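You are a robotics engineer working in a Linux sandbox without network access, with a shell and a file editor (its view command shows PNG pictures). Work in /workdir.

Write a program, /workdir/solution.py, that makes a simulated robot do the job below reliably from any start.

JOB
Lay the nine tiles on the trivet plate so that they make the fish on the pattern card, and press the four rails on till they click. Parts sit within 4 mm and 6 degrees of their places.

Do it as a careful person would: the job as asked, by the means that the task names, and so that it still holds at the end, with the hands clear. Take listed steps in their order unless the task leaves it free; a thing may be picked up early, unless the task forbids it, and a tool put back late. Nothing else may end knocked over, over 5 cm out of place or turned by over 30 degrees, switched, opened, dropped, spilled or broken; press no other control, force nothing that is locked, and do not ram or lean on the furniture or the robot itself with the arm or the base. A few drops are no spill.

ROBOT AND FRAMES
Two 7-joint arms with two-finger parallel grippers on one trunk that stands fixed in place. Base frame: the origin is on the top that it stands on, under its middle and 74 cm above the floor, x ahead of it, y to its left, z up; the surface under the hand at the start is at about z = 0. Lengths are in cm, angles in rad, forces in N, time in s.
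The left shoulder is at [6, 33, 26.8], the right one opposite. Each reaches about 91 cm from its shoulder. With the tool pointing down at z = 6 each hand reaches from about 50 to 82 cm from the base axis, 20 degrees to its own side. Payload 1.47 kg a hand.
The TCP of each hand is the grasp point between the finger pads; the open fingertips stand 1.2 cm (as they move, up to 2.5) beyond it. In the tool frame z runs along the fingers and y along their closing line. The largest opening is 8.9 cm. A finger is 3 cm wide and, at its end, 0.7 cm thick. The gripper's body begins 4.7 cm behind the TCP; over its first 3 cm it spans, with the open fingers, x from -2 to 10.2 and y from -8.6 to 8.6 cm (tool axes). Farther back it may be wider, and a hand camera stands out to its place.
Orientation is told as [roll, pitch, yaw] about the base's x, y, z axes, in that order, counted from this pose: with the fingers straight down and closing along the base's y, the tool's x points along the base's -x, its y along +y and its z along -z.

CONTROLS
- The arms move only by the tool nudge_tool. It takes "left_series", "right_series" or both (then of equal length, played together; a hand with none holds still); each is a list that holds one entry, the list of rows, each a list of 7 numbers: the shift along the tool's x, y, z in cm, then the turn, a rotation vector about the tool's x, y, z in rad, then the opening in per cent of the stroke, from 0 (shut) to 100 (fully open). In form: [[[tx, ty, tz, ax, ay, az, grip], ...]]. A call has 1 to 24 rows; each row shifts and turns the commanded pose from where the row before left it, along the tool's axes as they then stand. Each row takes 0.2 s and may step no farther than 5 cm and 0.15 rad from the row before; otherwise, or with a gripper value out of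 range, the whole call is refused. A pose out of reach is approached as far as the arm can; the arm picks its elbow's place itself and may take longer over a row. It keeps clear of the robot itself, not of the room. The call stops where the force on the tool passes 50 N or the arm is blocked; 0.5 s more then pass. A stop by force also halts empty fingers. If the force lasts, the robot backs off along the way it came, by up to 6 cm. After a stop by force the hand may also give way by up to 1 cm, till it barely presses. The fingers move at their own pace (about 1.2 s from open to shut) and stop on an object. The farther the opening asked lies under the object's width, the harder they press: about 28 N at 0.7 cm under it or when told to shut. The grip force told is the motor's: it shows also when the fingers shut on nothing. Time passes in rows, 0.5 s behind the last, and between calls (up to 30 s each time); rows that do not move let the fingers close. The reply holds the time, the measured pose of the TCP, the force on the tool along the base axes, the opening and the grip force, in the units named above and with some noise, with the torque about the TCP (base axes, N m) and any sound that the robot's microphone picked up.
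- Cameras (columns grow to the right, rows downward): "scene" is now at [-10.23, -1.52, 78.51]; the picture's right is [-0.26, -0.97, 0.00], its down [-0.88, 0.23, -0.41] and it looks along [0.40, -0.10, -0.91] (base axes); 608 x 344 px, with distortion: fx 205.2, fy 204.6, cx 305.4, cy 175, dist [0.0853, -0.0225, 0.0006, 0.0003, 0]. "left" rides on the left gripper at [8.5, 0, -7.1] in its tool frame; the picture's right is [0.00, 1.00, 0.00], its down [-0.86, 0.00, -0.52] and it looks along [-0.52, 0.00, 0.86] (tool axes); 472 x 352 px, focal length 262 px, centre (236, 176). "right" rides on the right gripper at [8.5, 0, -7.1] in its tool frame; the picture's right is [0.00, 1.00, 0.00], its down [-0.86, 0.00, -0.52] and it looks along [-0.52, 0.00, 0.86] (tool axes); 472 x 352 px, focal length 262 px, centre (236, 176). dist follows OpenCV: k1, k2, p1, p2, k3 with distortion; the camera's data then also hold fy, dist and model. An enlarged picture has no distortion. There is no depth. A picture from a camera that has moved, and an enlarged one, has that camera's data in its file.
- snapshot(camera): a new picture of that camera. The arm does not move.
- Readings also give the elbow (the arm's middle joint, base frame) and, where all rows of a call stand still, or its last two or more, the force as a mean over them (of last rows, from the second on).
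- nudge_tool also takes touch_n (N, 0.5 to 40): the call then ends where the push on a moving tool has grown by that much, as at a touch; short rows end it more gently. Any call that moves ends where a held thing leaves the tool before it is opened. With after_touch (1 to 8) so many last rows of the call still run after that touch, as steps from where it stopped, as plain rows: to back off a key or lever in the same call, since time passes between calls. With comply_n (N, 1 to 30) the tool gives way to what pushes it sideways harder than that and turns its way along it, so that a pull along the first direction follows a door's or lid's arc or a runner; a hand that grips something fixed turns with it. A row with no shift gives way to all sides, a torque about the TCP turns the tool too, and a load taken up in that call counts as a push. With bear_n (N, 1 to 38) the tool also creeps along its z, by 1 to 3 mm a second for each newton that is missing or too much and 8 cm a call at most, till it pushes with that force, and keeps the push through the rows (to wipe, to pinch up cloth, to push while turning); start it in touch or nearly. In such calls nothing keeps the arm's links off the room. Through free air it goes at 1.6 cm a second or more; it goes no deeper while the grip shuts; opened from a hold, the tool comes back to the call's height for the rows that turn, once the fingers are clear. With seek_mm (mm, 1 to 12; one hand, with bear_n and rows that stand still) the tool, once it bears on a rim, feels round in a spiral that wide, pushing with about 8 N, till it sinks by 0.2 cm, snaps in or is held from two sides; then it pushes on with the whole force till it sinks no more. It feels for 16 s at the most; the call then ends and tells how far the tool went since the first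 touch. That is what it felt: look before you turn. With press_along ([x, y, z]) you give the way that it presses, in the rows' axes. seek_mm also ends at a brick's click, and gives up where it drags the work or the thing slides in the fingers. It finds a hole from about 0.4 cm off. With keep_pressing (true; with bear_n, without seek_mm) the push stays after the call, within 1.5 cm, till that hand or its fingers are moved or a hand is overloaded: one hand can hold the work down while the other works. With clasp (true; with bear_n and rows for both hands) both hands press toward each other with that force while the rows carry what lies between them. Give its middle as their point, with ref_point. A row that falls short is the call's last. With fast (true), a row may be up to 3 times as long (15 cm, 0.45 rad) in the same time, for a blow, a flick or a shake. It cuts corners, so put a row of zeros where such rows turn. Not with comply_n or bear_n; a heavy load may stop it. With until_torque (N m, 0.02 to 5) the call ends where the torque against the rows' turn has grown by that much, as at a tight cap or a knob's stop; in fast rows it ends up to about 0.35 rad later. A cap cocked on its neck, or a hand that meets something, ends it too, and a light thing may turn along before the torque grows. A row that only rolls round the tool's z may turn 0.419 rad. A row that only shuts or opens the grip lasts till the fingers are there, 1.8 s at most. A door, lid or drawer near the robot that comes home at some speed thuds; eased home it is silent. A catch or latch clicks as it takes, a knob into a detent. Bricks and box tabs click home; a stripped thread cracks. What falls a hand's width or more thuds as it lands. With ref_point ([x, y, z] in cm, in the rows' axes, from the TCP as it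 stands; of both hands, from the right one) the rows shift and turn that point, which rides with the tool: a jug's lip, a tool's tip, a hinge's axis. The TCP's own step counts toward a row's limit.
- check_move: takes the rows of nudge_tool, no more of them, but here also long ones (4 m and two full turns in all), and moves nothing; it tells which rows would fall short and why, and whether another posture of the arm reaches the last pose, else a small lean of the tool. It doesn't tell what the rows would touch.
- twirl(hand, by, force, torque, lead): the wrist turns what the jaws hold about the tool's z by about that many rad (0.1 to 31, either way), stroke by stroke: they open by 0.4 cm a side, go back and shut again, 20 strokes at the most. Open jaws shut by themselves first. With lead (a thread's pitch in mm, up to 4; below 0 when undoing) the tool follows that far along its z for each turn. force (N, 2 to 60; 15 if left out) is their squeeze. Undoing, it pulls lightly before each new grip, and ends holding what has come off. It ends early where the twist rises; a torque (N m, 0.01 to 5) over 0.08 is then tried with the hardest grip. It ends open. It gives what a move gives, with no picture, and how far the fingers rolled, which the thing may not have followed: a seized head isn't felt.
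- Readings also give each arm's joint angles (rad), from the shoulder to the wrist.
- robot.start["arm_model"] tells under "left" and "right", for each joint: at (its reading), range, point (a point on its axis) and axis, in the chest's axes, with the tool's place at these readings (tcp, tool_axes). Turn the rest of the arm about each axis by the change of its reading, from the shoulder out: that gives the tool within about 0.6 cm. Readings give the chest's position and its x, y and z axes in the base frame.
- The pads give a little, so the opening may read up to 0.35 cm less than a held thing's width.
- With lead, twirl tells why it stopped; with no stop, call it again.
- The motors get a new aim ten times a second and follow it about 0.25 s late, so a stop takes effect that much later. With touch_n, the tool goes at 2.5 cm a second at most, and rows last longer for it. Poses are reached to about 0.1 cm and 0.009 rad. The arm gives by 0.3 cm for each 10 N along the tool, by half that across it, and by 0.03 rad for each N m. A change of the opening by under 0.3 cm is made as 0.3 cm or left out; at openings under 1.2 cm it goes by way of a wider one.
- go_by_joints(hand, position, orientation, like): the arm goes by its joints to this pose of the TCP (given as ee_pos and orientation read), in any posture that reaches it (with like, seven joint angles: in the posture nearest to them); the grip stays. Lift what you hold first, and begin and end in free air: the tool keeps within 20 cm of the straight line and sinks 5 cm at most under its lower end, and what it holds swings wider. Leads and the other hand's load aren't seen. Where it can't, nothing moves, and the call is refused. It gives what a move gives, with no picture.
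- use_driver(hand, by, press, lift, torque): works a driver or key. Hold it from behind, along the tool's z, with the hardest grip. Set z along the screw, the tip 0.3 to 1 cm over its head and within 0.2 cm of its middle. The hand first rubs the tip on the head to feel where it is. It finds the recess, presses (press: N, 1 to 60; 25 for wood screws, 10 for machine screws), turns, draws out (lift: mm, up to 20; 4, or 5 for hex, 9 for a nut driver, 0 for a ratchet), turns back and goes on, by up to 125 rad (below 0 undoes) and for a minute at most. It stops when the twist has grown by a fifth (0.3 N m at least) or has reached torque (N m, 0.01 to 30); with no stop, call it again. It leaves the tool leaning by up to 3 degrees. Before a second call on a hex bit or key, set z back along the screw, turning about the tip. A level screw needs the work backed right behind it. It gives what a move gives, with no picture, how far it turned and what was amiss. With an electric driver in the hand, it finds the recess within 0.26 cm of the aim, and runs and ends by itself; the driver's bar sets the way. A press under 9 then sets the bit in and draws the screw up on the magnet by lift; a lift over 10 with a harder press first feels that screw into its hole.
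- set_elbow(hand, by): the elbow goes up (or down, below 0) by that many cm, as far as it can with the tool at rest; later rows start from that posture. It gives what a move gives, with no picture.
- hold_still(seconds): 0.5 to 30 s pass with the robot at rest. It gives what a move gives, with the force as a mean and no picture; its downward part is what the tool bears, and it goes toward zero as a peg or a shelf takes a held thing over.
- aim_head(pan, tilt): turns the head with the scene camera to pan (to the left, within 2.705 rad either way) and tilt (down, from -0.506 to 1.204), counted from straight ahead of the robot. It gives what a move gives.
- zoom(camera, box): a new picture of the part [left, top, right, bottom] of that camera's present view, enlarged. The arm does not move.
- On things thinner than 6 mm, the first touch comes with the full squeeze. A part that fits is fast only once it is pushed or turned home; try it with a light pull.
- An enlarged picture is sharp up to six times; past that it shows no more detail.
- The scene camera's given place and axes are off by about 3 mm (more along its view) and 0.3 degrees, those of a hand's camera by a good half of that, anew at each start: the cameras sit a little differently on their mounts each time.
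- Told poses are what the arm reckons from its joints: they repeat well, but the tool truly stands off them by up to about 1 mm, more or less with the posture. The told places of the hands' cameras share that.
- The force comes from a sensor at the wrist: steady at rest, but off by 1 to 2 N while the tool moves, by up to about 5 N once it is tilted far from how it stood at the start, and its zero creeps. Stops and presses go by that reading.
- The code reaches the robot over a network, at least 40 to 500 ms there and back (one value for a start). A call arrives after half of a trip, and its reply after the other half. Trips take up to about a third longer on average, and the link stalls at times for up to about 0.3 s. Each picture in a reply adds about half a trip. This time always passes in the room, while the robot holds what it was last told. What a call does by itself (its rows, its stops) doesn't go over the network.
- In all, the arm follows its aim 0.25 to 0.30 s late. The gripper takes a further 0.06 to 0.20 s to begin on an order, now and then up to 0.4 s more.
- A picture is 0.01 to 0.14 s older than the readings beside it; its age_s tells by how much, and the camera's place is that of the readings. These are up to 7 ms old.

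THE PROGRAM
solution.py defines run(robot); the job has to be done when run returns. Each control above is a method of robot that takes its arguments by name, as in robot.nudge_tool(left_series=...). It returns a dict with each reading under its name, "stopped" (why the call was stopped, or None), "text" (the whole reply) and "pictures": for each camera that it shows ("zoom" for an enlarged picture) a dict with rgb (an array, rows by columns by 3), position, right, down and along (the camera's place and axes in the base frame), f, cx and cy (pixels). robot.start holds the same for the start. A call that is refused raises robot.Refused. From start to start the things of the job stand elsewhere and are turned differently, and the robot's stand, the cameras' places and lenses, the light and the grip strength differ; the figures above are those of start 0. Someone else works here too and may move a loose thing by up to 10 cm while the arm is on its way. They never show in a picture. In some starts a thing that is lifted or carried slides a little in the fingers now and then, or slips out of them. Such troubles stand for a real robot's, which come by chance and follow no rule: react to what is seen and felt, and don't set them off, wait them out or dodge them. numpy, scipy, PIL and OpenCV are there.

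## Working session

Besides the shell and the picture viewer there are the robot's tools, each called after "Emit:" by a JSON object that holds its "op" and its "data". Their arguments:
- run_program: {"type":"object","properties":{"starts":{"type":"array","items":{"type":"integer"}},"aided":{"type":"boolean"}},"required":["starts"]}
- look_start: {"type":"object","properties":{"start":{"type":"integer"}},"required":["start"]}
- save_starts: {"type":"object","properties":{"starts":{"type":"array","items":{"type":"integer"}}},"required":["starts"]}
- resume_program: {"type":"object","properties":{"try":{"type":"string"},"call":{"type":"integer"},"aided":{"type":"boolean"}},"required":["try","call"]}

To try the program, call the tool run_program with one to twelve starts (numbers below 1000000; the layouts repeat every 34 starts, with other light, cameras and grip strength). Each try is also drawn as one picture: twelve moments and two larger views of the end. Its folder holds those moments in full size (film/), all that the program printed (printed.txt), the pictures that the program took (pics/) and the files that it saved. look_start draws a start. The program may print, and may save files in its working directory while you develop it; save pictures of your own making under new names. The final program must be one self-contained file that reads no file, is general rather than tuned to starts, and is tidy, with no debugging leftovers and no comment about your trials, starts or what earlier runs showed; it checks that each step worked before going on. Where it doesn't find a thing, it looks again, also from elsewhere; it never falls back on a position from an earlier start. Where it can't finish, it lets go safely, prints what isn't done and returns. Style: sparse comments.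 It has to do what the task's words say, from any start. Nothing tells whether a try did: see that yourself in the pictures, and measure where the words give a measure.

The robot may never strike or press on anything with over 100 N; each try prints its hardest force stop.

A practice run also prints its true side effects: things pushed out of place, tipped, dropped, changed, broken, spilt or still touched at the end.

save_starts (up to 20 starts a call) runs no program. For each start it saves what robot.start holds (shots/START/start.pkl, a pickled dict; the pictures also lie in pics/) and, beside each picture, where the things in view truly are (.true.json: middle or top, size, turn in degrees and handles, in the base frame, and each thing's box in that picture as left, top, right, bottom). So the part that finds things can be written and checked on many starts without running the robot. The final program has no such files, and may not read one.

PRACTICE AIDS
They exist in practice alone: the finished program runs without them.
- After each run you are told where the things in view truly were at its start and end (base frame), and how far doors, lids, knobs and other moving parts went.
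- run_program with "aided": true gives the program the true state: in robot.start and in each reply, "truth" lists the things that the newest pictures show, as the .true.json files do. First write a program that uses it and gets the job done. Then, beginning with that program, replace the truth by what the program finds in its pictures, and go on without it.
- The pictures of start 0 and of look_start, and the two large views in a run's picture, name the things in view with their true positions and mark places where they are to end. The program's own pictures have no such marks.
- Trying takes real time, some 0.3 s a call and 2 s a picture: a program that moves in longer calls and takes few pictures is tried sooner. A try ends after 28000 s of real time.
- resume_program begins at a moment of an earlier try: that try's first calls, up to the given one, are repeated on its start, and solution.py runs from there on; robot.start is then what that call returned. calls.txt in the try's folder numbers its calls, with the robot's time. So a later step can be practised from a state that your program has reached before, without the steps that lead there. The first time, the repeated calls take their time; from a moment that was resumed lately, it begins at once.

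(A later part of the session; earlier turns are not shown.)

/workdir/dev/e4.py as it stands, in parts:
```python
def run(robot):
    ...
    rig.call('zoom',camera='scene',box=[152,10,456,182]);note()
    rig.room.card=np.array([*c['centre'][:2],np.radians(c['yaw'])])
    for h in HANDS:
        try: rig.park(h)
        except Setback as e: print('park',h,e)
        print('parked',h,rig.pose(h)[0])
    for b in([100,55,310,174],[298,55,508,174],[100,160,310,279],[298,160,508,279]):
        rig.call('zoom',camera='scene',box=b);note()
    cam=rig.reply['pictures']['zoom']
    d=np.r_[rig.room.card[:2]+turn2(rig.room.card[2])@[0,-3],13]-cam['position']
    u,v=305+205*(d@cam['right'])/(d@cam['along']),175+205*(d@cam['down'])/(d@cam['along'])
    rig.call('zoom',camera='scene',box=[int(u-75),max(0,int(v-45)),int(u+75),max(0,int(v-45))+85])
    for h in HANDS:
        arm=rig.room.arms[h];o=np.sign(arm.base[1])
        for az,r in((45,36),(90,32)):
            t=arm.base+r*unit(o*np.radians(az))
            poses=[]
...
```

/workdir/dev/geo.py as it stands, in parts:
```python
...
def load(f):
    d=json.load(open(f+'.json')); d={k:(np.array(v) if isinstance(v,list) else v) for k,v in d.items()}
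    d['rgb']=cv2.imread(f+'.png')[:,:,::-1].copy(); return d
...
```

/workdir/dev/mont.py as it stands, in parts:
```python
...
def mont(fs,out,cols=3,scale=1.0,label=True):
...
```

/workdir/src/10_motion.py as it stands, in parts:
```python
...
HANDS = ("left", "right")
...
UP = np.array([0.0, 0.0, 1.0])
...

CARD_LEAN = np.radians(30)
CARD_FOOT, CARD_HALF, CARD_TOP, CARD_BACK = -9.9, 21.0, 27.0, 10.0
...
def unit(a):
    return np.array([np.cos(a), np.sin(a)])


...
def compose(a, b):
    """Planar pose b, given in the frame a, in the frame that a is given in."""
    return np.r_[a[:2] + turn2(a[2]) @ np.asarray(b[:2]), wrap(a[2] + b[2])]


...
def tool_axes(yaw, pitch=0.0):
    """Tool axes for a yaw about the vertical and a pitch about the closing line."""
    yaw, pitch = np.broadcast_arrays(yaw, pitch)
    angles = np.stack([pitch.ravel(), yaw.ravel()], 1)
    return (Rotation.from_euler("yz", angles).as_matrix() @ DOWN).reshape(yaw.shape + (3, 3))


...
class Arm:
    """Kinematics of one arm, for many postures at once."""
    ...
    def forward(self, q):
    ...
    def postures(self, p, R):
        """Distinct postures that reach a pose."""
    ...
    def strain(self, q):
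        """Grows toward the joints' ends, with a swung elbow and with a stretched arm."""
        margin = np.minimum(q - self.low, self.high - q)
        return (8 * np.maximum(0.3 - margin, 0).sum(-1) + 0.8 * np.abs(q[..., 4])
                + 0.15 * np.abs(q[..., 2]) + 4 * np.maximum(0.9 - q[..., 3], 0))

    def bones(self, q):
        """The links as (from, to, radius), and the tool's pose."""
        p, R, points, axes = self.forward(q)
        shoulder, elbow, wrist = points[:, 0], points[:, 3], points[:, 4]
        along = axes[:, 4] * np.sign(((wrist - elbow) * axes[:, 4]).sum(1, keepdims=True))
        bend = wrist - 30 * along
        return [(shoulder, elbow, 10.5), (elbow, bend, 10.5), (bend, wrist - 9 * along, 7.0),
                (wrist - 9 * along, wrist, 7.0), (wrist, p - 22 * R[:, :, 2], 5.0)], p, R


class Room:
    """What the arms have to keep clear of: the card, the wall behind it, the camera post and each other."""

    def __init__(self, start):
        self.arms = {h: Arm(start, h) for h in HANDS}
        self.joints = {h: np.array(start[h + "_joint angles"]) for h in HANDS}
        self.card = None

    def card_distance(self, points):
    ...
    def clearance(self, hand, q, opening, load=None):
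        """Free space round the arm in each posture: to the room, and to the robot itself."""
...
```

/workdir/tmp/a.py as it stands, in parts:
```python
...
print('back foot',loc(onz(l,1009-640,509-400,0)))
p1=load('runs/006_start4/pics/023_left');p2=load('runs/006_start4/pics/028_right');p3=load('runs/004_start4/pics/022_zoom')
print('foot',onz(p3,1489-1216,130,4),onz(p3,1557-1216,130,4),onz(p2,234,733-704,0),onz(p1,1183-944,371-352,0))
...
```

Emit:
{"op": "run_program", "data": {"starts": [0,5,7,12,15,19,21,25,26,27,28,9], "aided": true}}

```text
start 0: the program ran to its end; ended at 17 s after 15 calls; force stops 0; side effects: none; picture: runs/008_start0/film.png
truly, at the start (base frame, cm): trivet plate middle [30.7, -26.0, 1.0], turned 136.0 degrees; sgraffito tile middle [50.3, -41.4, 0.6], turned 135.0 degrees; sgraffito tile middle [-6.6, -6.4, 0.6], turned 109.0 degrees; sgraffito tile middle [6.1, -9.2, 0.6], turned 139.0 degrees; sgraffito tile middle [59.5, -47.5, 0.6], turned 56.0 degrees; sgraffito tile middle [12.9, -19.7, 0.6], turned -97.0 degrees; sgraffito tile middle [49.1, -14.2, 0.6], turned 87.0 degrees; sgraffito tile middle [54.2, -33.3, 0.6], turned 93.0 degrees; sgraffito tile middle [23.0, -8.1, 0.6], turned -120.0 degrees; sgraffito tile middle [37.8, -2.9, 0.6], turned -107.0 degrees; long rail middle [14.5, 19.2, 0.6], turned 3.0 degrees; short rail middle [27.0, 7.9, 0.6], turned 102.0 degrees; long rail middle [63.7, -33.0, 0.6], turned -46.0 degrees; short rail middle [72.9, -22.8, 0.6], turned 140.0 degrees; pattern card middle [60.0, 3.4, 13.3], turned -45.0 degrees
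truly, at the end (base frame, cm): trivet plate middle [30.7, -26.0, 1.0], turned 136.0 degrees; sgraffito tile middle [50.3, -41.4, 0.6], turned 135.0 degrees; sgraffito tile middle [-6.6, -6.4, 0.6], turned 109.0 degrees; sgraffito tile middle [6.1, -9.2, 0.6], turned 139.0 degrees; sgraffito tile middle [59.5, -47.5, 0.6], turned 56.0 degrees; sgraffito tile middle [12.9, -19.7, 0.6], turned -97.0 degrees; sgraffito tile middle [49.1, -14.2, 0.6], turned 87.0 degrees; sgraffito tile middle [54.2, -33.3, 0.6], turned 93.0 degrees; sgraffito tile middle [23.0, -8.1, 0.6], turned -120.0 degrees; sgraffito tile middle [37.8, -2.9, 0.6], turned -107.0 degrees; long rail middle [14.5, 19.2, 0.6], turned 3.0 degrees; short rail middle [27.0, 7.9, 0.6], turned 102.0 degrees; long rail middle [63.7, -33.0, 0.6], turned -46.0 degrees; short rail middle [72.9, -22.8, 0.6], turned 140.0 degrees
parked left [33.74 17.04 44.04]
parked right [ 21.93 -60.73  43.96]
no view left 45
no view left 90
found 15

start 5: the program ran to its end; ended at 27 s after 21 calls; force stops 0; side effects: none; picture: runs/008_start5/film.png
truly, at the start (base frame, cm): trivet plate middle [38.9, -19.3, 1.0], turned 172.0 degrees; sgraffito tile middle [28.1, -52.4, 0.6], turned 131.0 degrees; sgraffito tile middle [24.4, -0.5, 0.6], turned -77.0 degrees; sgraffito tile middle [18.6, 8.2, 0.6], turned 117.0 degrees; sgraffito tile middle [16.3, -23.8, 0.6], turned 90.0 degrees; sgraffito tile middle [29.7, 18.6, 0.6], turned -178.0 degrees; sgraffito tile middle [29.7, -37.6, 0.6], turned -179.0 degrees; sgraffito tile middle [21.0, -15.1, 0.6], turned 111.0 degrees; sgraffito tile middle [33.4, 5.6, 0.6], turned -172.0 degrees; long rail middle [40.4, 8.1, 0.6], turned -89.0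 degrees; short rail middle [46.0, 9.5, 0.6], turned -3.0 degrees; long rail middle [42.0, -45.9, 0.6], turned -84.0 degrees; short rail middle [47.7, -42.3, 0.6], turned -5.0 degrees; pattern card middle [63.9, -19.1, 13.3], turned -92.0 degrees
truly, at the end (base frame, cm): trivet plate middle [38.9, -19.3, 1.0], turned 172.0 degrees; sgraffito tile middle [28.1, -52.4, 0.6], turned 131.0 degrees; sgraffito tile middle [24.4, -0.5, 0.6], turned -77.0 degrees; sgraffito tile middle [18.6, 8.2, 0.6], turned 117.0 degrees; sgraffito tile middle [16.3, -23.8, 0.6], turned 90.0 degrees; sgraffito tile middle [29.7, 18.6, 0.6], turned -178.0 degrees; sgraffito tile middle [29.7, -37.6, 0.6], turned -179.0 degrees; sgraffito tile middle [21.2, -43.3, 0.6], turned 107.0 degrees; sgraffito tile middle [21.0, -15.1, 0.6], turned 111.0 degrees; sgraffito tile middle [33.4, 5.6, 0.6], turned -172.0 degrees; long rail middle [40.4, 8.1, 0.6], turned -89.0 degrees; short rail middle [46.0, 9.5, 0.6], turned -3.0 degrees; long rail middle [42.0, -45.9, 0.6], turned -84.0 degrees; short rail middle [47.7, -42.3, 0.6], turned -5.0 degrees
parked left [22.03 60.56 43.98]
parked right [ 21.98 -60.7   44.  ]
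found 15

start 7: the program ran to its end; ended at 25 s after 21 calls; force stops 0; side effects: none; picture: runs/008_start7/film.png
truly, at the start (base frame, cm): trivet plate middle [34.9, -16.5, 1.0], turned 96.0 degrees; sgraffito tile middle [8.5, 7.8, 0.6], turned -54.0 degrees; sgraffito tile middle [20.1, 7.5, 0.6], turned -65.0 degrees; sgraffito tile middle [10.3, -3.5, 0.6], turned 45.0 degrees; sgraffito tile middle [17.0, -18.5, 0.6], turned -130.0 degrees; sgraffito tile middle [5.4, -23.7, 0.6], turned 180.0 degrees; sgraffito tile middle [39.1, 27.6, 0.6], turned 18.0 degrees; sgraffito tile middle [30.1, 11.3, 0.6], turned 8.0 degrees; long rail middle [35.6, 12.1, 0.6], turned -90.0 degrees; short rail middle [42.5, 7.2, 0.6], turned -170.0 degrees; long rail middle [34.0, -42.1, 0.6], turned 101.0 degrees; short rail middle [50.2, -46.5, 0.6], turned 34.0 degrees; pattern card middle [59.2, -15.9, 13.3], turned -89.0 degrees
truly, at the end (base frame, cm): trivet plate middle [34.9, -16.5, 1.0], turned 96.0 degrees; sgraffito tile middle [14.2, -46.9, 0.6], turned 92.0 degrees; sgraffito tile middle [8.5, 7.8, 0.6], turned -54.0 degrees; sgraffito tile middle [20.1, 7.5, 0.6], turned -65.0 degrees; sgraffito tile middle [23.0, -40.2, 0.6], turned -101.0 degrees; sgraffito tile middle [10.3, -3.5, 0.6], turned 45.0 degrees; sgraffito tile middle [17.0, -18.5, 0.6], turned -130.0 degrees; sgraffito tile middle [5.4, -23.7, 0.6], turned 180.0 degrees; sgraffito tile middle [39.1, 27.6, 0.6], turned 18.0 degrees; sgraffito tile middle [30.1, 11.3, 0.6], turned 8.0 degrees; long rail middle [35.6, 12.1, 0.6], turned -90.0 degrees; short rail middle [42.5, 7.2, 0.6], turned -170.0 degrees; long rail middle [34.0, -42.1, 0.6], turned 101.0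 degrees; short rail middle [50.2, -46.5, 0.6], turned 34.0 degrees
parked left [22.   60.66 43.98]
parked right [ 21.96 -60.75  43.94]
found 15

start 12: the program ran to its end; ended at 22 s after 15 calls; force stops 0; side effects: none; picture: runs/008_start12/film.png
truly, at the start (base frame, cm): trivet plate middle [36.0, 17.9, 1.0], turned 51.0 degrees; sgraffito tile middle [22.3, 34.2, 0.6], turned -102.0 degrees; sgraffito tile middle [66.6, 29.5, 0.6], turned -170.0 degrees; sgraffito tile middle [30.2, 54.1, 0.6], turned -94.0 degrees; sgraffito tile middle [-3.3, 23.5, 0.6], turned 113.0 degrees; sgraffito tile middle [44.5, 41.5, 0.6], turned -49.0 degrees; sgraffito tile middle [24.8, -15.6, 0.6], turned -6.0 degrees; sgraffito tile middle [17.9, 9.6, 0.6], turned -179.0 degrees; sgraffito tile middle [41.6, 50.5, 0.6], turned 65.0 degrees; long rail middle [52.7, 33.0, 0.6], turned -166.0 degrees; short rail middle [65.2, 43.7, 0.6], turned -130.0 degrees; long rail middle [19.4, -0.3, 0.6], turned -123.0 degrees; short rail middle [18.6, -9.6, 0.6], turned 136.0 degrees; pattern card middle [54.4, -2.3, 13.3], turned -136.0 degrees
truly, at the end (base frame, cm): trivet plate middle [36.0, 17.9, 1.0], turned 51.0 degrees; sgraffito tile middle [22.3, 34.2, 0.6], turned -102.0 degrees; sgraffito tile middle [66.6, 29.5, 0.6], turned -170.0 degrees; sgraffito tile middle [30.2, 54.1, 0.6], turned -94.0 degrees; sgraffito tile middle [-3.3, 23.5, 0.6], turned 113.0 degrees; sgraffito tile middle [44.5, 41.5, 0.6], turned -49.0 degrees; sgraffito tile middle [24.8, -15.6, 0.6], turned -6.0 degrees; sgraffito tile middle [17.9, 9.6, 0.6], turned -179.0 degrees; sgraffito tile middle [41.6, 50.5, 0.6], turned 65.0 degrees; long rail middle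 [52.7, 33.0, 0.6], turned -166.0 degrees; short rail middle [65.2, 43.7, 0.6], turned -130.0 degrees; long rail middle [19.4, -0.3, 0.6], turned -123.0 degrees; short rail middle [18.6, -9.6, 0.6], turned 136.0 degrees; pattern card middle [54.4, -2.3, 13.3], turned -136.0 degrees
parked left [21.97 60.72 44.  ]
parked right [ 30.51 -12.49  43.94]
no view right 45
no view right 90
found 15

start 15: the program ran to its end; ended at 22 s after 21 calls; force stops 0; side effects: none; picture: runs/008_start15/film.png
truly, at the start (base frame, cm): trivet plate middle [35.8, -27.7, 1.0], turned -97.0 degrees; sgraffito tile middle [54.2, -51.6, 0.6], turned -63.0 degrees; sgraffito tile middle [15.7, -23.4, 0.6], turned -128.0 degrees; sgraffito tile middle [22.3, 18.9, 0.6], turned -116.0 degrees; sgraffito tile middle [48.0, 12.8, 0.6], turned 161.0 degrees; sgraffito tile middle [32.0, -49.2, 0.6], turned -118.0 degrees; sgraffito tile middle [40.6, -48.2, 0.6], turned 53.0 degrees; sgraffito tile middle [31.0, 5.8, 0.6], turned -95.0 degrees; sgraffito tile middle [30.4, -3.6, 0.6], turned 111.0 degrees; long rail middle [37.7, -3.3, 0.6], turned -96.0 degrees; short rail middle [54.0, 5.6, 0.6], turned -81.0 degrees; long rail middle [28.3, -63.1, 0.6], turned 159.0 degrees; short rail middle [47.5, -49.0, 0.6], turned 0.0 degrees; pattern card middle [64.9, -25.0, 13.3], turned -90.0 degrees
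truly, at the end (base frame, cm): trivet plate middle [35.8, -27.7, 1.0], turned -97.0 degrees; sgraffito tile middle [54.2, -51.6, 0.6], turned -63.0 degrees; sgraffito tile middle [15.7, -23.4, 0.6], turned -128.0 degrees; sgraffito tile middle [22.3, 18.9, 0.6], turned -116.0 degrees; sgraffito tile middle [17.1, -40.8, 0.6], turned 139.0 degrees; sgraffito tile middle [48.0, 12.8, 0.6], turned 161.0 degrees; sgraffito tile middle [32.0, -49.2, 0.6], turned -118.0 degrees; sgraffito tile middle [40.6, -48.2, 0.6], turned 53.0 degrees; sgraffito tile middle [31.0, 5.8, 0.6], turned -95.0 degrees; sgraffito tile middle [30.4, -3.6, 0.6], turned 111.0 degrees; long rail middle [37.7, -3.3, 0.6], turned -96.0 degrees; short rail middle [54.0, 5.6, 0.6], turned -81.0 degrees; long rail middle [28.3, -63.1, 0.6], turned 159.0 degrees; short rail middle [47.5, -49.0, 0.6], turned 0.0 degrees
parked left [21.92 60.73 44.01]
parked right [ 21.98 -60.73  44.02]
found 16

start 19: the program ran to its end; ended at 25 s after 21 calls; force stops 0; side effects: none; picture: runs/008_start19/film.png
truly, at the start (base frame, cm): trivet plate middle [40.4, -20.1, 1.0], turned 100.0 degrees; sgraffito tile middle [29.2, -41.5, 0.6], turned -152.0 degrees; sgraffito tile middle [19.1, -6.3, 0.6], turned -157.0 degrees; sgraffito tile middle [39.0, 20.6, 0.6], turned 83.0 degrees; sgraffito tile middle [32.9, -55.4, 0.6], turned 7.0 degrees; sgraffito tile middle [21.9, 7.9, 0.6], turned 19.0 degrees; sgraffito tile middle [17.6, -29.1, 0.6], turned -155.0 degrees; sgraffito tile middle [12.7, 19.7, 0.6], turned 154.0 degrees; sgraffito tile middle [48.0, -0.6, 0.6], turned -30.0 degrees; long rail middle [34.5, 2.5, 0.6], turned -65.0 degrees; short rail middle [56.9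, 9.5, 0.6], turned 106.0 degrees; long rail middle [40.1, -43.2, 0.6], turned -90.0 degrees; short rail middle [53.0, -49.0, 0.6], turned 97.0 degrees; pattern card middle [64.9, -20.0, 13.3], turned -90.0 degrees
truly, at the end (base frame, cm): trivet plate middle [40.4, -20.1, 1.0], turned 100.0 degrees; sgraffito tile middle [29.2, -41.5, 0.6], turned -152.0 degrees; sgraffito tile middle [19.1, -6.3, 0.6], turned -157.0 degrees; sgraffito tile middle [39.0, 20.6, 0.6], turned 83.0 degrees; sgraffito tile middle [32.9, -55.4, 0.6], turned 7.0 degrees; sgraffito tile middle [21.9, 7.9, 0.6], turned 19.0 degrees; sgraffito tile middle [17.6, -29.1, 0.6], turned -155.0 degrees; sgraffito tile middle [23.2, -50.8, 0.6], turned 128.0 degrees; sgraffito tile middle [12.7, 19.7, 0.6], turned 154.0 degrees; sgraffito tile middle [48.0, -0.6, 0.6], turned -30.0 degrees; long rail middle [34.5, 2.5, 0.6], turned -65.0 degrees; short rail middle [56.9, 9.5, 0.6], turned 106.0 degrees; long rail middle [40.1, -43.2, 0.6], turned -90.0 degrees; short rail middle [53.0, -49.0, 0.6], turned 97.0 degrees
parked left [22.02 60.68 44.02]
parked right [ 21.98 -60.73  44.01]
found 15

start 21: the program ran to its end; ended at 24 s after 21 calls; force stops 0; side effects: none; picture: runs/008_start21/film.png
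truly, at the start (base frame, cm): trivet plate middle [36.5, -20.2, 1.0], turned -98.0 degrees; sgraffito tile middle [14.2, -3.9, 0.6], turned 101.0 degrees; sgraffito tile middle [16.3, -16.1, 0.6], turned 166.0 degrees; sgraffito tile middle [28.7, -53.5, 0.6], turned 147.0 degrees; sgraffito tile middle [32.6, 17.0, 0.6], turned 85.0 degrees; sgraffito tile middle [16.9, -24.7, 0.6], turned 23.0 degrees; sgraffito tile middle [28.0, -37.6, 0.6], turned -120.0 degrees; sgraffito tile middle [30.1, 3.8, 0.6], turned -124.0 degrees; sgraffito tile middle [15.0, 14.1, 0.6], turned 176.0 degrees; long rail middle [40.0, 20.6, 0.6], turned -96.0 degrees; short rail middle [47.2, 8.3, 0.6], turned -10.0 degrees; long rail middle [40.6, -44.7, 0.6], turned -95.0 degrees; short rail middle [46.6, -49.0, 0.6], turned 3.0 degrees; pattern card middle [65.0, -23.8, 13.3], turned -89.0 degrees
truly, at the end (base frame, cm): trivet plate middle [36.5, -20.2, 1.0], turned -98.0 degrees; sgraffito tile middle [18.9, -39.5, 0.6], turned 48.0 degrees; sgraffito tile middle [14.2, -3.9, 0.6], turned 101.0 degrees; sgraffito tile middle [16.3, -16.1, 0.6], turned 166.0 degrees; sgraffito tile middle [28.7, -53.5, 0.6], turned 147.0 degrees; sgraffito tile middle [32.6, 17.0, 0.6], turned 85.0 degrees; sgraffito tile middle [16.9, -24.7, 0.6], turned 23.0 degrees; sgraffito tile middle [28.0, -37.6, 0.6], turned -120.0 degrees; sgraffito tile middle [30.1, 3.8, 0.6], turned -124.0 degrees; sgraffito tile middle [15.0, 14.1, 0.6], turned 176.0 degrees; long rail middle [40.0, 20.6, 0.6], turned -96.0 degrees; short rail middle [47.2, 8.3, 0.6], turned -10.0 degrees; long rail middle [40.6, -44.7, 0.6], turned -95.0 degrees; short rail middle [46.6, -49.0, 0.6], turned 3.0 degrees
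parked left [21.96 60.71 43.96]
parked right [ 21.97 -60.71  44.03]
found 15

start 25: the program ran to its end; ended at 24 s after 21 calls; force stops 0; side effects: none; picture: runs/008_start25/film.png
truly, at the start (base frame, cm): trivet plate middle [33.9, -12.8, 1.0], turned -89.0 degrees; sgraffito tile middle [0.3, -22.0, 0.6], turned 175.0 degrees; sgraffito tile middle [2.9, 19.1, 0.6], turned 34.0 degrees; sgraffito tile middle [20.5, 6.0, 0.6], turned -178.0 degrees; sgraffito tile middle [29.6, 3.3, 0.6], turned -156.0 degrees; sgraffito tile middle [29.1, -36.1, 0.6], turned -135.0 degrees; sgraffito tile middle [26.8, -27.4, 0.6], turned -85.0 degrees; sgraffito tile middle [49.7, 19.5, 0.6], turned 40.0 degrees; sgraffito tile middle [27.2, 21.2, 0.6], turned -134.0 degrees; long rail middle [38.1, 8.7, 0.6], turned -91.0 degrees; short rail middle [42.5, 9.0, 0.6], turned 0.0 degrees; long rail middle [36.7, -40.8, 0.6], turned -90.0 degrees; short rail middle [51.6, -44.2, 0.6], turned 53.0 degrees; pattern card middle [58.1, -11.3, 13.3], turned -91.0 degrees
truly, at the end (base frame, cm): trivet plate middle [33.9, -12.8, 1.0], turned -89.0 degrees; sgraffito tile middle [0.3, -22.0, 0.6], turned 175.0 degrees; sgraffito tile middle [2.9, 19.1, 0.6], turned 34.0 degrees; sgraffito tile middle [20.5, 6.0, 0.6], turned -178.0 degrees; sgraffito tile middle [20.8, -53.6, 0.6], turned -31.0 degrees; sgraffito tile middle [29.6, 3.3, 0.6], turned -156.0 degrees; sgraffito tile middle [29.1, -36.1, 0.6], turned -135.0 degrees; sgraffito tile middle [26.8, -27.4, 0.6], turned -85.0 degrees; sgraffito tile middle [49.7, 19.5, 0.6], turned 40.0 degrees; sgraffito tile middle [27.2, 21.2, 0.6], turned -134.0 degrees; long rail middle [38.1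, 8.7, 0.6], turned -91.0 degrees; short rail middle [42.5, 9.0, 0.6], turned 0.0 degrees; long rail middle [36.7, -40.8, 0.6], turned -90.0 degrees; short rail middle [51.6, -44.2, 0.6], turned 53.0 degrees
parked left [21.85 60.67 43.99]
parked right [ 21.99 -60.68  44.  ]
found 15

start 26: the program ran to its end; ended at 26 s after 21 calls; force stops 0; side effects: none; picture: runs/008_start26/film.png
truly, at the start (base frame, cm): trivet plate middle [34.0, -15.7, 1.0], turned -85.0 degrees; sgraffito tile middle [36.7, 7.7, 0.6], turned -113.0 degrees; sgraffito tile middle [17.2, 11.7, 0.6], turned -91.0 degrees; sgraffito tile middle [16.8, -20.1, 0.6], turned 168.0 degrees; sgraffito tile middle [46.8, -36.0, 0.6], turned 55.0 degrees; sgraffito tile middle [8.5, -12.8, 0.6], turned -40.0 degrees; sgraffito tile middle [32.4, 17.4, 0.6], turned 46.0 degrees; long rail middle [42.8, 15.3, 0.6], turned -92.0 degrees; short rail middle [58.8, 15.5, 0.6], turned 5.0 degrees; long rail middle [45.7, -55.1, 0.6], turned 66.0 degrees; short rail middle [31.2, -37.0, 0.6], turned 43.0 degrees; pattern card middle [66.2, -15.6, 13.3], turned -91.0 degrees
truly, at the end (base frame, cm): trivet plate middle [34.0, -15.7, 1.0], turned -85.0 degrees; sgraffito tile middle [19.1, -48.6, 0.6], turned 124.0 degrees; sgraffito tile middle [36.7, 7.7, 0.6], turned -113.0 degrees; sgraffito tile middle [17.2, 11.7, 0.6], turned -91.0 degrees; sgraffito tile middle [34.1, -49.8, 0.6], turned -129.0 degrees; sgraffito tile middle [16.8, -20.1, 0.6], turned 168.0 degrees; sgraffito tile middle [46.8, -36.0, 0.6], turned 55.0 degrees; sgraffito tile middle [20.1, -39.7, 0.6], turned -4.0 degrees; sgraffito tile middle [8.5, -12.8, 0.6], turned -40.0 degrees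; sgraffito tile middle [32.4, 17.4, 0.6], turned 46.0 degrees; long rail middle [42.8, 15.3, 0.6], turned -92.0 degrees; short rail middle [58.8, 15.5, 0.6], turned 5.0 degrees; long rail middle [45.7, -55.1, 0.6], turned 66.0 degrees; short rail middle [31.2, -37.0, 0.6], turned 43.0 degrees
parked left [22.07 60.67 43.96]
parked right [ 21.95 -60.66  44.  ]
found 15

start 27: the program ran to its end; ended at 22 s after 21 calls; force stops 0; side effects: none; picture: runs/008_start27/film.png
truly, at the start (base frame, cm): trivet plate middle [30.9, -16.1, 1.0], turned -110.0 degrees; sgraffito tile middle [27.2, 3.2, 0.6], turned -75.0 degrees; sgraffito tile middle [48.0, 13.4, 0.6], turned -69.0 degrees; sgraffito tile middle [27.3, -52.3, 0.6], turned -35.0 degrees; sgraffito tile middle [15.5, 1.9, 0.6], turned 84.0 degrees; sgraffito tile middle [8.6, -6.4, 0.6], turned 163.0 degrees; sgraffito tile middle [29.8, 12.8, 0.6], turned 106.0 degrees; sgraffito tile middle [12.7, 12.2, 0.6], turned 63.0 degrees; long rail middle [24.2, 23.5, 0.6], turned -2.0 degrees; short rail middle [40.0, 3.2, 0.6], turned -71.0 degrees; long rail middle [35.3, -41.7, 0.6], turned -95.0 degrees; short rail middle [43.0, -44.1, 0.6], turned 0.0 degrees; pattern card middle [60.5, -14.4, 13.3], turned -88.0 degrees
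truly, at the end (base frame, cm): trivet plate middle [30.9, -16.1, 1.0], turned -110.0 degrees; sgraffito tile middle [23.2, -44.1, 0.6], turned -81.0 degrees; sgraffito tile middle [27.2, 3.2, 0.6], turned -75.0 degrees; sgraffito tile middle [48.0, 13.4, 0.6], turned -69.0 degrees; sgraffito tile middle [27.3, -52.3, 0.6], turned -35.0 degrees; sgraffito tile middle [15.5, 1.9, 0.6], turned 84.0 degrees; sgraffito tile middle [8.6, -6.4, 0.6], turned 163.0 degrees; sgraffito tile middle [5.8, -45.3, 0.6], turned -80.0 degrees; sgraffito tile middle [29.8, 12.8, 0.6], turned 106.0 degrees; sgraffito tile middle [12.7, 12.2, 0.6], turned 63.0 degrees; long rail middle [24.2, 23.5, 0.6], turned -2.0 degrees; short rail middle [40.0, 3.2, 0.6], turned -71.0 degrees; long rail middle [35.3, -41.7, 0.6], turned -95.0 degrees; short rail middle [43.0, -44.1, 0.6], turned 0.0 degrees
parked left [21.9  60.71 44.  ]
parked right [ 21.95 -60.77  43.95]
found 15

start 28: the program ran to its end; ended at 27 s after 21 calls; force stops 0; side effects: none; picture: runs/008_start28/film.png
truly, at the start (base frame, cm): trivet plate middle [31.7, -15.5, 1.0], turned -90.0 degrees; sgraffito tile middle [18.8, -38.5, 0.6], turned -112.0 degrees; sgraffito tile middle [26.6, 6.0, 0.6], turned -55.0 degrees; sgraffito tile middle [27.4, 16.5, 0.6], turned -94.0 degrees; sgraffito tile middle [12.7, -11.9, 0.6], turned 3.0 degrees; sgraffito tile middle [27.1, -30.0, 0.6], turned -179.0 degrees; sgraffito tile middle [16.1, 5.8, 0.6], turned 151.0 degrees; sgraffito tile middle [41.4, 5.2, 0.6], turned 108.0 degrees; long rail middle [52.1, 13.5, 0.6], turned 4.0 degrees; short rail middle [37.8, 30.5, 0.6], turned 134.0 degrees; long rail middle [35.9, -40.7, 0.6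], turned -87.0 degrees; short rail middle [48.4, -48.7, 0.6], turned 155.0 degrees; pattern card middle [57.2, -15.3, 13.3], turned -93.0 degrees
truly, at the end (base frame, cm): trivet plate middle [31.7, -15.5, 1.0], turned -90.0 degrees; sgraffito tile middle [18.8, -38.5, 0.6], turned -112.0 degrees; sgraffito tile middle [26.6, 6.0, 0.6], turned -55.0 degrees; sgraffito tile middle [27.4, 16.5, 0.6], turned -94.0 degrees; sgraffito tile middle [29.1, -40.5, 0.6], turned -61.0 degrees; sgraffito tile middle [12.7, -11.9, 0.6], turned 3.0 degrees; sgraffito tile middle [27.1, -30.0, 0.6], turned -179.0 degrees; sgraffito tile middle [14.0, -48.8, 0.6], turned -98.0 degrees; sgraffito tile middle [16.1, 5.8, 0.6], turned 151.0 degrees; sgraffito tile middle [41.4, 5.2, 0.6], turned 108.0 degrees; long rail middle [52.1, 13.5, 0.6], turned 4.0 degrees; short rail middle [37.8, 30.5, 0.6], turned 134.0 degrees; long rail middle [35.9, -40.7, 0.6], turned -87.0 degrees; short rail middle [48.4, -48.7, 0.6], turned 155.0 degrees
parked left [21.96 60.72 43.93]
parked right [ 21.95 -60.75  44.03]
found 15

start 9: the program ran to its end; ended at 19 s after 15 calls; force stops 0; side effects: none; picture: runs/008_start9/film.png
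truly, at the start (base frame, cm): trivet plate middle [41.5, -15.1, 1.0], turned -53.0 degrees; sgraffito tile middle [42.4, -51.8, 0.6], turned 33.0 degrees; sgraffito tile middle [11.0, -4.9, 0.6], turned 177.0 degrees; sgraffito tile middle [25.1, -5.9, 0.6], turned -62.0 degrees; sgraffito tile middle [54.5, -40.9, 0.6], turned 174.0 degrees; sgraffito tile middle [21.4, -20.0, 0.6], turned -48.0 degrees; sgraffito tile middle [59.6, -21.5, 0.6], turned 11.0 degrees; sgraffito tile middle [33.5, -38.5, 0.6], turned -12.0 degrees; sgraffito tile middle [9.5, 7.6, 0.6], turned 112.0 degrees; sgraffito tile middle [22.7, -34.9, 0.6], turned 117.0 degrees; long rail middle [23.5, 7.4, 0.6], turned -46.0 degrees; short rail middle [27.6, 12.4, 0.6], turned -124.0 degrees; long rail middle [49.0, -34.7, 0.6], turned -126.0 degrees; short rail middle [63.7, -38.5, 0.6], turned 37.0 degrees; pattern card middle [63.1, -2.5, 13.3], turned -44.0 degrees
truly, at the end (base frame, cm): trivet plate middle [41.5, -15.1, 1.0], turned -53.0 degrees; sgraffito tile middle [42.4, -51.8, 0.6], turned 33.0 degrees; sgraffito tile middle [11.0, -4.9, 0.6], turned 177.0 degrees; sgraffito tile middle [25.1, -5.9, 0.6], turned -62.0 degrees; sgraffito tile middle [54.5, -40.9, 0.6], turned 174.0 degrees; sgraffito tile middle [21.4, -20.0, 0.6], turned -48.0 degrees; sgraffito tile middle [59.6, -21.5, 0.6], turned 11.0 degrees; sgraffito tile middle [33.5, -38.5, 0.6], turned -12.0 degrees; sgraffito tile middle [9.5, 7.6, 0.6], turned 112.0 degrees; sgraffito tile middle [22.7, -34.9, 0.6], turned 117.0 degrees; long rail middle [23.5, 7.4, 0.6], turned -46.0 degrees; short rail middle [27.6, 12.4, 0.6], turned -124.0 degrees; long rail middle [49.0, -34.7, 0.6], turned -126.0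 degrees; short rail middle [63.7, -38.5, 0.6], turned 37.0 degrees
parked left [30.49 12.46 44.02]
parked right [ 21.97 -60.71  43.96]
no view left 45
no view left 90
found 15
```

```bash
cd /workdir; cat > dev/lay.py <<'E'
import json,glob,os,pickle,numpy as np
def things(s):
    f=glob.glob(f'/workdir/runs/00[78]_start{s}/truth.json')
    if f: return json.load(open(sorted(f)[-1]))
    th={}
    for c in ['scene','left','right']:
        for t in json.load(open(f'/workdir/shots/{s}/pics/000_{c}.true.json'))['things']:
            th[(t['name'],tuple(t['centre']))]=t
    return list(th.values())
def pose(t):
    a=np.radians(t['yaw']);c=np.array(t['centre'][:2])
    if t['name']=='trivet plate': c=c-1.8*np.array([-np.sin(a),np.cos(a)])
    if t['name']=='short rail': a+=np.pi/2
    return np.r_[c,a]
E
cat > tmp/t2.py <<'E'
import pickle,time,sys
sys.path.insert(0,'dev');import lay
exec(open('src/10_motion.py').read())
np.set_printoptions(precision=1,suppress=True,linewidth=150)
print([(t['name'],t['centre'],t['yaw']) for t in lay.things(15)][-3:])
def best(room,P,n,op,z,tilts=(0,)):
    out=(-99,None)
    for h in HANDS:
        a=room.arms[h]
        for k in range(n):
          for tl in tilts:
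            R=tool_axes(P[2]+k*2*np.pi/n,tl)
            q=a.postures(np.r_[P[:2],z]+2*np.sin(tl)*np.r_[unit(P[2]+k*2*np.pi/n),0],R)
            if not len(q):continue
            r,b=room.clearance(h,q,op);c=np.minimum(r,b);c[a.strain(q)>3]=-50
            i=c.argmax()
            if c[i]>out[0]: out=(c[i],h,k,tl,'room' if r[i]<b[i] else 'body',round(a.strain(q)[i],1))
    return out
for s in range(34):
    st=pickle.load(open(f'shots/{s}/start.pkl','rb'));room=Room(st);T=lay.things(s)
    room.card=lay.pose([t for t in T if t['name']=='pattern card'][0])
    for h in HANDS:
        a=room.arms[h];o=np.sign(a.base[1]);az=o*1.05
        room.joints[h]=a.postures(np.r_[a.base+32*unit(az),44],tool_axes(az+1.57))[0]
    for t in T:
        P=lay.pose(t)
        if 'tile' in t['name'] or 'rail' in t['name']:
            n,op=(4,6.2) if 'tile' in t['name'] else (2,3.2)
            b=best(room,P,n,op,3.0)
            if b[0]<1.2: print(s,t['name'],P[:2],'%.1f'%b[0],b[1:],'| tilted %.1f'%best(room,P,n,op,3.0,(-.5,-.25,.25,.5))[0])
        if 'plate' in t['name']:
            for sl in[(0,8.75,0),(0,-8.75,0),(8.75,0,np.pi/2),(-8.75,0,np.pi/2)]:
                b=best(room,compose(P,np.array(sl)),2,2.8,4.6)
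                if b[0]<2: print(s,'SLOT',sl[:2],'%.1f'%b[0],b[1:])
            for i in(-1,0,1):
              for j in(-1,0,1):
                b=best(room,compose(P,np.array([i*5.1,j*5.1,0])),4,5.8,4.4)
                if b[0]<2: print(s,'CELL',i,j,'%.1f'%b[0],b[1:])
E
python3 tmp/t2.py 2>&1 | sed 's/np.float64//g'
```

```text
[('pattern card', [64.9, -25.0, 13.3], -90.0), ('sgraffito tile', [17.1, -40.8, 0.6], 139.0), ('bud vase', [23.0, 89.5, 3.3], -90.0)]
0 sgraffito tile [-6.6 -6.4] -0.6 ('right', 0, 0, 'body', (2.3)) | tilted 0.1
0 sgraffito tile [ 12.9 -19.7] -0.9 ('left', 1, 0, 'body', (0.6)) | tilted 5.9
0 long rail [14.5 19.2] 0.4 ('right', 1, 0, 'body', (0.6)) | tilted 6.3
1 sgraffito tile [20.2 24.9] 1.0 ('right', 2, 0, 'body', (0.2)) | tilted 9.3
1 sgraffito tile [13.6 -0.8] 0.7 ('right', 2, 0, 'body', (2.4)) | tilted 6.1
1 sgraffito tile [ 9.8 21.8] -4.2 ('right', 2, 0, 'body', (0.6)) | tilted 4.1
2 long rail [ 21.5 -45.1] -99.0 (None,) | tilted 8.8
3 SLOT (0, -8.75) -0.9 ('right', 0, 0, 'body', (0.2))
3 CELL -1 -1 1.6 ('right', 2, 0, 'body', (2.9))
3 sgraffito tile [-0.5 50.7] -99.0 (None,) | tilted 9.8
3 sgraffito tile [19.  45.5] -99.0 (None,) | tilted 9.6
3 long rail [47. 43.] 0.7 ('left', 0, 0, 'room', (0.6)) | tilted 0.7
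4 sgraffito tile [12.1 -0.5] -0.6 ('left', 2, 0, 'body', (0.2)) | tilted 3.0
4 sgraffito tile [ 3.4 19.5] -2.8 ('right', 2, 0, 'body', (0.6)) | tilted 3.0
4 sgraffito tile [23.7 39.7] -99.0 (None,) | tilted 9.1
4 short rail [51.3 30.7] 0.9 ('left', 0, 0, 'room', (0.6)) | tilted 2.4
5 sgraffito tile [ 16.3 -23.8] -1.6 ('left', 3, 0, 'body', (0.6)) | tilted 4.5
5 sgraffito tile [ 21.2 -43.3] -99.0 (None,) | tilted 8.8
6 sgraffito tile [  6.8 -21.1] -4.4 ('left', 0, 0, 'body', (0.6)) | tilted 2.5
6 sgraffito tile [ 20.  -29.6] -1.0 ('left', 2, 0, 'body', (0.2)) | tilted 5.8
6 short rail [50.4 -5.3] 1.0 ('left', 1, 0, 'room', (0.6)) | tilted 1.0
7 SLOT (0, -8.75) 1.9 ('right', 0, 0, 'room', (0.6))
7 sgraffito tile [8.5 7.8] 0.7 ('right', 3, 0, 'body', (0.2)) | tilted 4.6
7 sgraffito tile [10.3 -3.5] -0.5 ('left', 1, 0, 'body', (0.4)) | tilted 3.1
7 sgraffito tile [  5.4 -23.7] -7.0 ('left', 2, 0, 'body', (0.6)) | tilted 2.6
7 sgraffito tile [ 14.2 -46.9] -99.0 (None,) | tilted 7.6
7 sgraffito tile [ 23.  -40.2] -99.0 (None,) | tilted 9.9
8 sgraffito tile [ 17.8 -24. ] -0.5 ('left', 2, 0, 'body', (0.4)) | tilted 7.6
8 sgraffito tile [-1.8 -9.8] 0.9 ('right', 0, 0, 'body', (1.7)) | tilted 2.5
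8 short rail [54.7 -8.9] -0.0 ('right', 1, 0, 'room', (0.6)) | tilted -0.0
9 sgraffito tile [11.  -4.9] 0.6 ('left', 0, 0, 'body', (0.6)) | tilted 4.2
9 sgraffito tile [9.5 7.6] 0.7 ('right', 0, 0, 'body', (3.0)) | tilted 4.5
9 sgraffito tile [ 22.7 -34.9] -0.1 ('left', 3, 0, 'body', (0.5)) | tilted 7.9
10 sgraffito tile [ 22.7 -44. ] -50.0 ('right', 0, 0, 'body', (3.1)) | tilted 10.2
10 sgraffito tile [ 17.  -23.7] -1.0 ('left', 3, 0, 'body', (0.4)) | tilted 5.7
10 sgraffito tile [9.6 2.2] -1.4 ('right', 2, 0, 'body', (0.2)) | tilted 2.4
11 sgraffito tile [ 10.5 -19.5] -1.9 ('left', 3, 0, 'body', (0.6)) | tilted 7.2
11 sgraffito tile [11.5 -1.7] -0.7 ('left', 3, 0, 'body', (0.3)) | tilted 3.1
12 sgraffito tile [22.3 34.2] -0.1 ('right', 3, 0, 'body', (0.5)) | tilted 8.6
12 sgraffito tile [-3.3 23.5] -3.3 ('right', 0, 0, 'body', (2.7)) | tilted 5.2
12 sgraffito tile [21.6 45.9] 0.5 ('left', 0, 0, 'body', (3.0)) | tilted 10.8
13 sgraffito tile [ 13.9 -19.7] -0.4 ('left', 3, 0, 'body', (0.6)) | tilted 7.8
14 sgraffito tile [15.2 21.9] -1.2 ('right', 3, 0, 'body', (0.6)) | tilted 7.4
15 sgraffito tile [ 15.7 -23.4] -1.9 ('left', 3, 0, 'body', (0.6)) | tilted 6.5
15 sgraffito tile [ 17.1 -40.8] -99.0 (None,) | tilted 6.0
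16 sgraffito tile [16.7 23.8] -1.3 ('right', 0, 0, 'body', (0.6)) | tilted 7.0
16 sgraffito tile [21.3 31.7] -0.0 ('right', 0, 0, 'body', (2.2)) | tilted 7.4
17 sgraffito tile [ 15.9 -20.7] 0.1 ('left', 1, 0, 'body', (0.6)) | tilted 8.2
17 sgraffito tile [12.6  3.4] 0.8 ('right', 3, 0, 'body', (0.7)) | tilted 4.4
17 sgraffito tile [  2.2 -18.8] -2.0 ('left', 2, 0, 'body', (2.8)) | tilted 4.4
18 sgraffito tile [15.  23.3] -2.3 ('right', 1, 0, 'body', (0.6)) | tilted 5.7
19 sgraffito tile [ 17.6 -29.1] -3.1 ('left', 3, 0, 'body', (0.2)) | tilted 5.2
19 sgraffito tile [12.7 19.7] -1.0 ('right', 2, 0, 'body', (0.6)) | tilted 5.8
20 long rail [ 17.4 -28.2] -3.0 ('left', 1, 0, 'body', (0.2)) | tilted -0.5
21 sgraffito tile [ 16.9 -24.7] -1.7 ('left', 2, 0, 'body', (0.2)) | tilted 6.1
21 sgraffito tile [ 18.9 -39.5] -99.0 (None,) | tilted 6.7
22 sgraffito tile [ 9.7 20.1] -2.7 ('right', 1, 0, 'body', (0.6)) | tilted 3.5
23 sgraffito tile [ 10.6 -19. ] -1.4 ('left', 0, 0, 'body', (0.6)) | tilted 5.9
23 long rail [ 18.5 -41.7] -99.0 (None,) | tilted 5.7
24 SLOT (-8.75, 0) 1.3 ('right', 0, 0, 'room', (0.6))
24 short rail [56.3 18. ] 0.4 ('left', 0, 0, 'room', (3.0)) | tilted 1.0
25 sgraffito tile [  0.3 -22. ] -4.3 ('left', 2, 0, 'body', (0.6)) | tilted 2.2
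25 sgraffito tile [ 2.9 19.1] -2.4 ('right', 2, 0, 'body', (0.6)) | tilted 4.8
26 sgraffito tile [ 16.8 -20.1] 1.2 ('left', 0, 0, 'body', (0.6)) | tilted 8.3
26 sgraffito tile [ 20.1 -39.7] -99.0 (None,) | tilted 7.4
26 sgraffito tile [ 19.1 -48.6] 0.6 ('right', 2, 0, 'body', (3.0)) | tilted 11.6
27 sgraffito tile [ 8.6 -6.4] -0.2 ('left', 1, 0, 'body', (2.9)) | tilted 3.0
27 sgraffito tile [  5.8 -45.3] -99.0 (None,) | tilted 4.9
27 sgraffito tile [ 23.2 -44.1] 0.7 ('right', 0, 0, 'body', (2.9)) | tilted 10.1
28 sgraffito tile [ 18.8 -38.5] -5.4 ('left', 0, 0, 'body', (2.1)) | tilted 6.3
28 long rail [52.1 13.5] 0.6 ('left', 1, 0, 'room', (0.6)) | tilted 2.0
28 sgraffito tile [ 14.  -48.8] -99.0 (None,) | tilted 8.5
29 SLOT (8.75, 0) 2.0 ('right', 1, 0, 'room', (0.5))
29 sgraffito tile [ 17.8 -45.8] -99.0 (None,) | tilted 7.7
29 sgraffito tile [ 12.6 -23.7] -4.3 ('left', 3, 0, 'body', (0.6)) | tilted 2.9
29 sgraffito tile [13.  20.3] -1.4 ('right', 0, 0, 'body', (0.6)) | tilted 6.7
30 sgraffito tile [ 15.8 -24.4] -2.4 ('left', 0, 0, 'body', (2.2)) | tilted 4.2
30 long rail [ 15.3 -49.4] -99.0 (None,) | tilted 9.9
31 sgraffito tile [ 17.4 -28.8] -3.2 ('left', 2, 0, 'body', (0.2)) | tilted 5.1
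31 short rail [ 51.3 -25.6] 0.7 ('right', 1, 0, 'room', (0.6)) | tilted 0.9
32 SLOT (0, 8.75) -2.5 ('left', 0, 0, 'body', (0.6))
32 CELL -1 1 -1.1 ('left', 2, 0, 'body', (2.4))
32 CELL 0 1 0.6 ('left', 1, 0, 'body', (0.2))
32 sgraffito tile [ 11.5 -46. ] -99.0 (None,) | tilted 6.0
32 sgraffito tile [ 23.  -42.1] -99.0 (None,) | tilted 9.4
33 sgraffito tile [ 12.5 -18.1] 0.3 ('left', 2, 0, 'body', (0.6)) | tilted 6.2
33 sgraffito tile [ 20.5 -31.2] -0.8 ('left', 1, 0, 'body', (2.0)) | tilted 6.6
```

```bash
cd /workdir; python3 - <<'E'
s=open('src/10_motion.py').read()
i=s.index('    def bones(');j=s.index('class Room:')
s=s[:i]+'''    def balls(self, q):
        """Centres of the balls that cover the links (radii in LINK_BALLS), and the tool's pose."""
        p, R, points, axes = self.forward(q)
        upper = self.sense * axes[:, 2]
        fore = self.sense * axes[:, 4]
        frames = ((points[:, 0], np.broadcast_to(UP, p.shape), axes[:, 1]), (points[:, 0], upper, axes[:, 1]),
                  (points[:, 3], upper, axes[:, 3]), (points[:, 4], fore, axes[:, 3]),
                  (points[:, 3], fore, axes[:, 3]), (points[:, 4], fore, axes[:, 5]),
                  (p - 24.7 * R[:, :, 2], -R[:, :, 2], axes[:, 5]))
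        centres = [frames[k][0] + along * frames[k][1] + self.sense * side * frames[k][2]
                   for k, along, side, _ in LINK_BALLS]
        return np.stack(centres, 1), p, R


'''+s[j:]
s=s.replace('''CARD_LEAN =''','''# Balls over the links: which frame, along the link, along the joint's axis, radius.
LINK_BALLS = [(0, -7, 0, 5.2), (0, 0, 1.5, 5.8), (1, 0, 7.5, 5.6), (1, 6, 7.5, 5.4), (1, 12, 4, 5.6), (1, 18, 0, 5.2),
              (1, 24, 0, 5.4), (2, 0, -1.5, 5.6), (4, 0, -7.5, 5.2), (3, -31, -6.5, 5.2), (3, -26, -4, 5.4),
              (3, -20, 0, 4.8), (3, -14, 0, 4.6), (5, -8, 3, 5.0), (5, 0, 5.5, 4.8), (5, 0, -1, 5.2), (6, 0, 0, 5.0)]
LINK_RADII = np.array([b[3] for b in LINK_BALLS])

CARD_LEAN =''')
open('src/10_motion.py','w').write(s)
E
cat > tmp/t3.py <<'E'
import pickle,sys
sys.path.insert(0,'dev');import geo,mont
exec(open('src/10_motion.py').read())
def draw(c,st,J,sc=2):
    im=cv2.resize(c['rgb'][:,:,::-1],None,fx=sc,fy=sc,interpolation=cv2.INTER_CUBIC)
    for h,q in J.items():
        a=Arm(st,h);B=a.balls(np.array(q))[0][0]
        for k,(b,r) in enumerate(zip(B,LINK_RADII)):
            d=b-c['position'];z=d@c['along']
            if z<12: continue
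            w=d/np.linalg.norm(d);e1=np.cross(w,[.3,.2,1]);e1/=np.linalg.norm(e1);e2=np.cross(w,e1)
            P=np.array([d+r*(e1*np.cos(t)+e2*np.sin(t)) for t in np.linspace(0,6.3,40)])
            P=P@np.array([c['right'],c['down'],c['along']]).T
            uv=cv2.projectPoints(P,np.zeros(3),np.zeros(3),np.array([[c['f'],0,c['cx']],[0,c['f'],c['cy']],[0,0,1]]),np.array(c.get('dist',np.zeros(5)),float))[0][:,0]
            if np.abs(uv).max()>900: continue
            cv2.polylines(im,[(uv*sc).astype(np.int32)],True,(0,0,255),1);cv2.putText(im,str(k),tuple((uv.mean(0)*sc).astype(int)),0,.5,(255,0,0),1)
    return im
ims=[]
for s in(1,4):
    st=pickle.load(open(f'shots/{s}/start.pkl','rb'))
    ims.append(draw(st['pictures']['scene'],st,{h:st[h+'_joint angles'] for h in HANDS},1.3))
ims.append(draw(geo.load('runs/006_start4/pics/020_left'),st,{'right':[0.799,-0.115,-0.031,2.409,-0.003,0.846,0.768]},1.3))
ims.append(draw(geo.load('runs/006_start4/pics/023_left'),st,{'right':[-0.115,-0.658,0.037,2.409,0.024,1.386,1.48]},1.3))
mont.mont(ims,'tmp/m.png',2)
E
python3 tmp/t3.py
```

```text
(no output)
```

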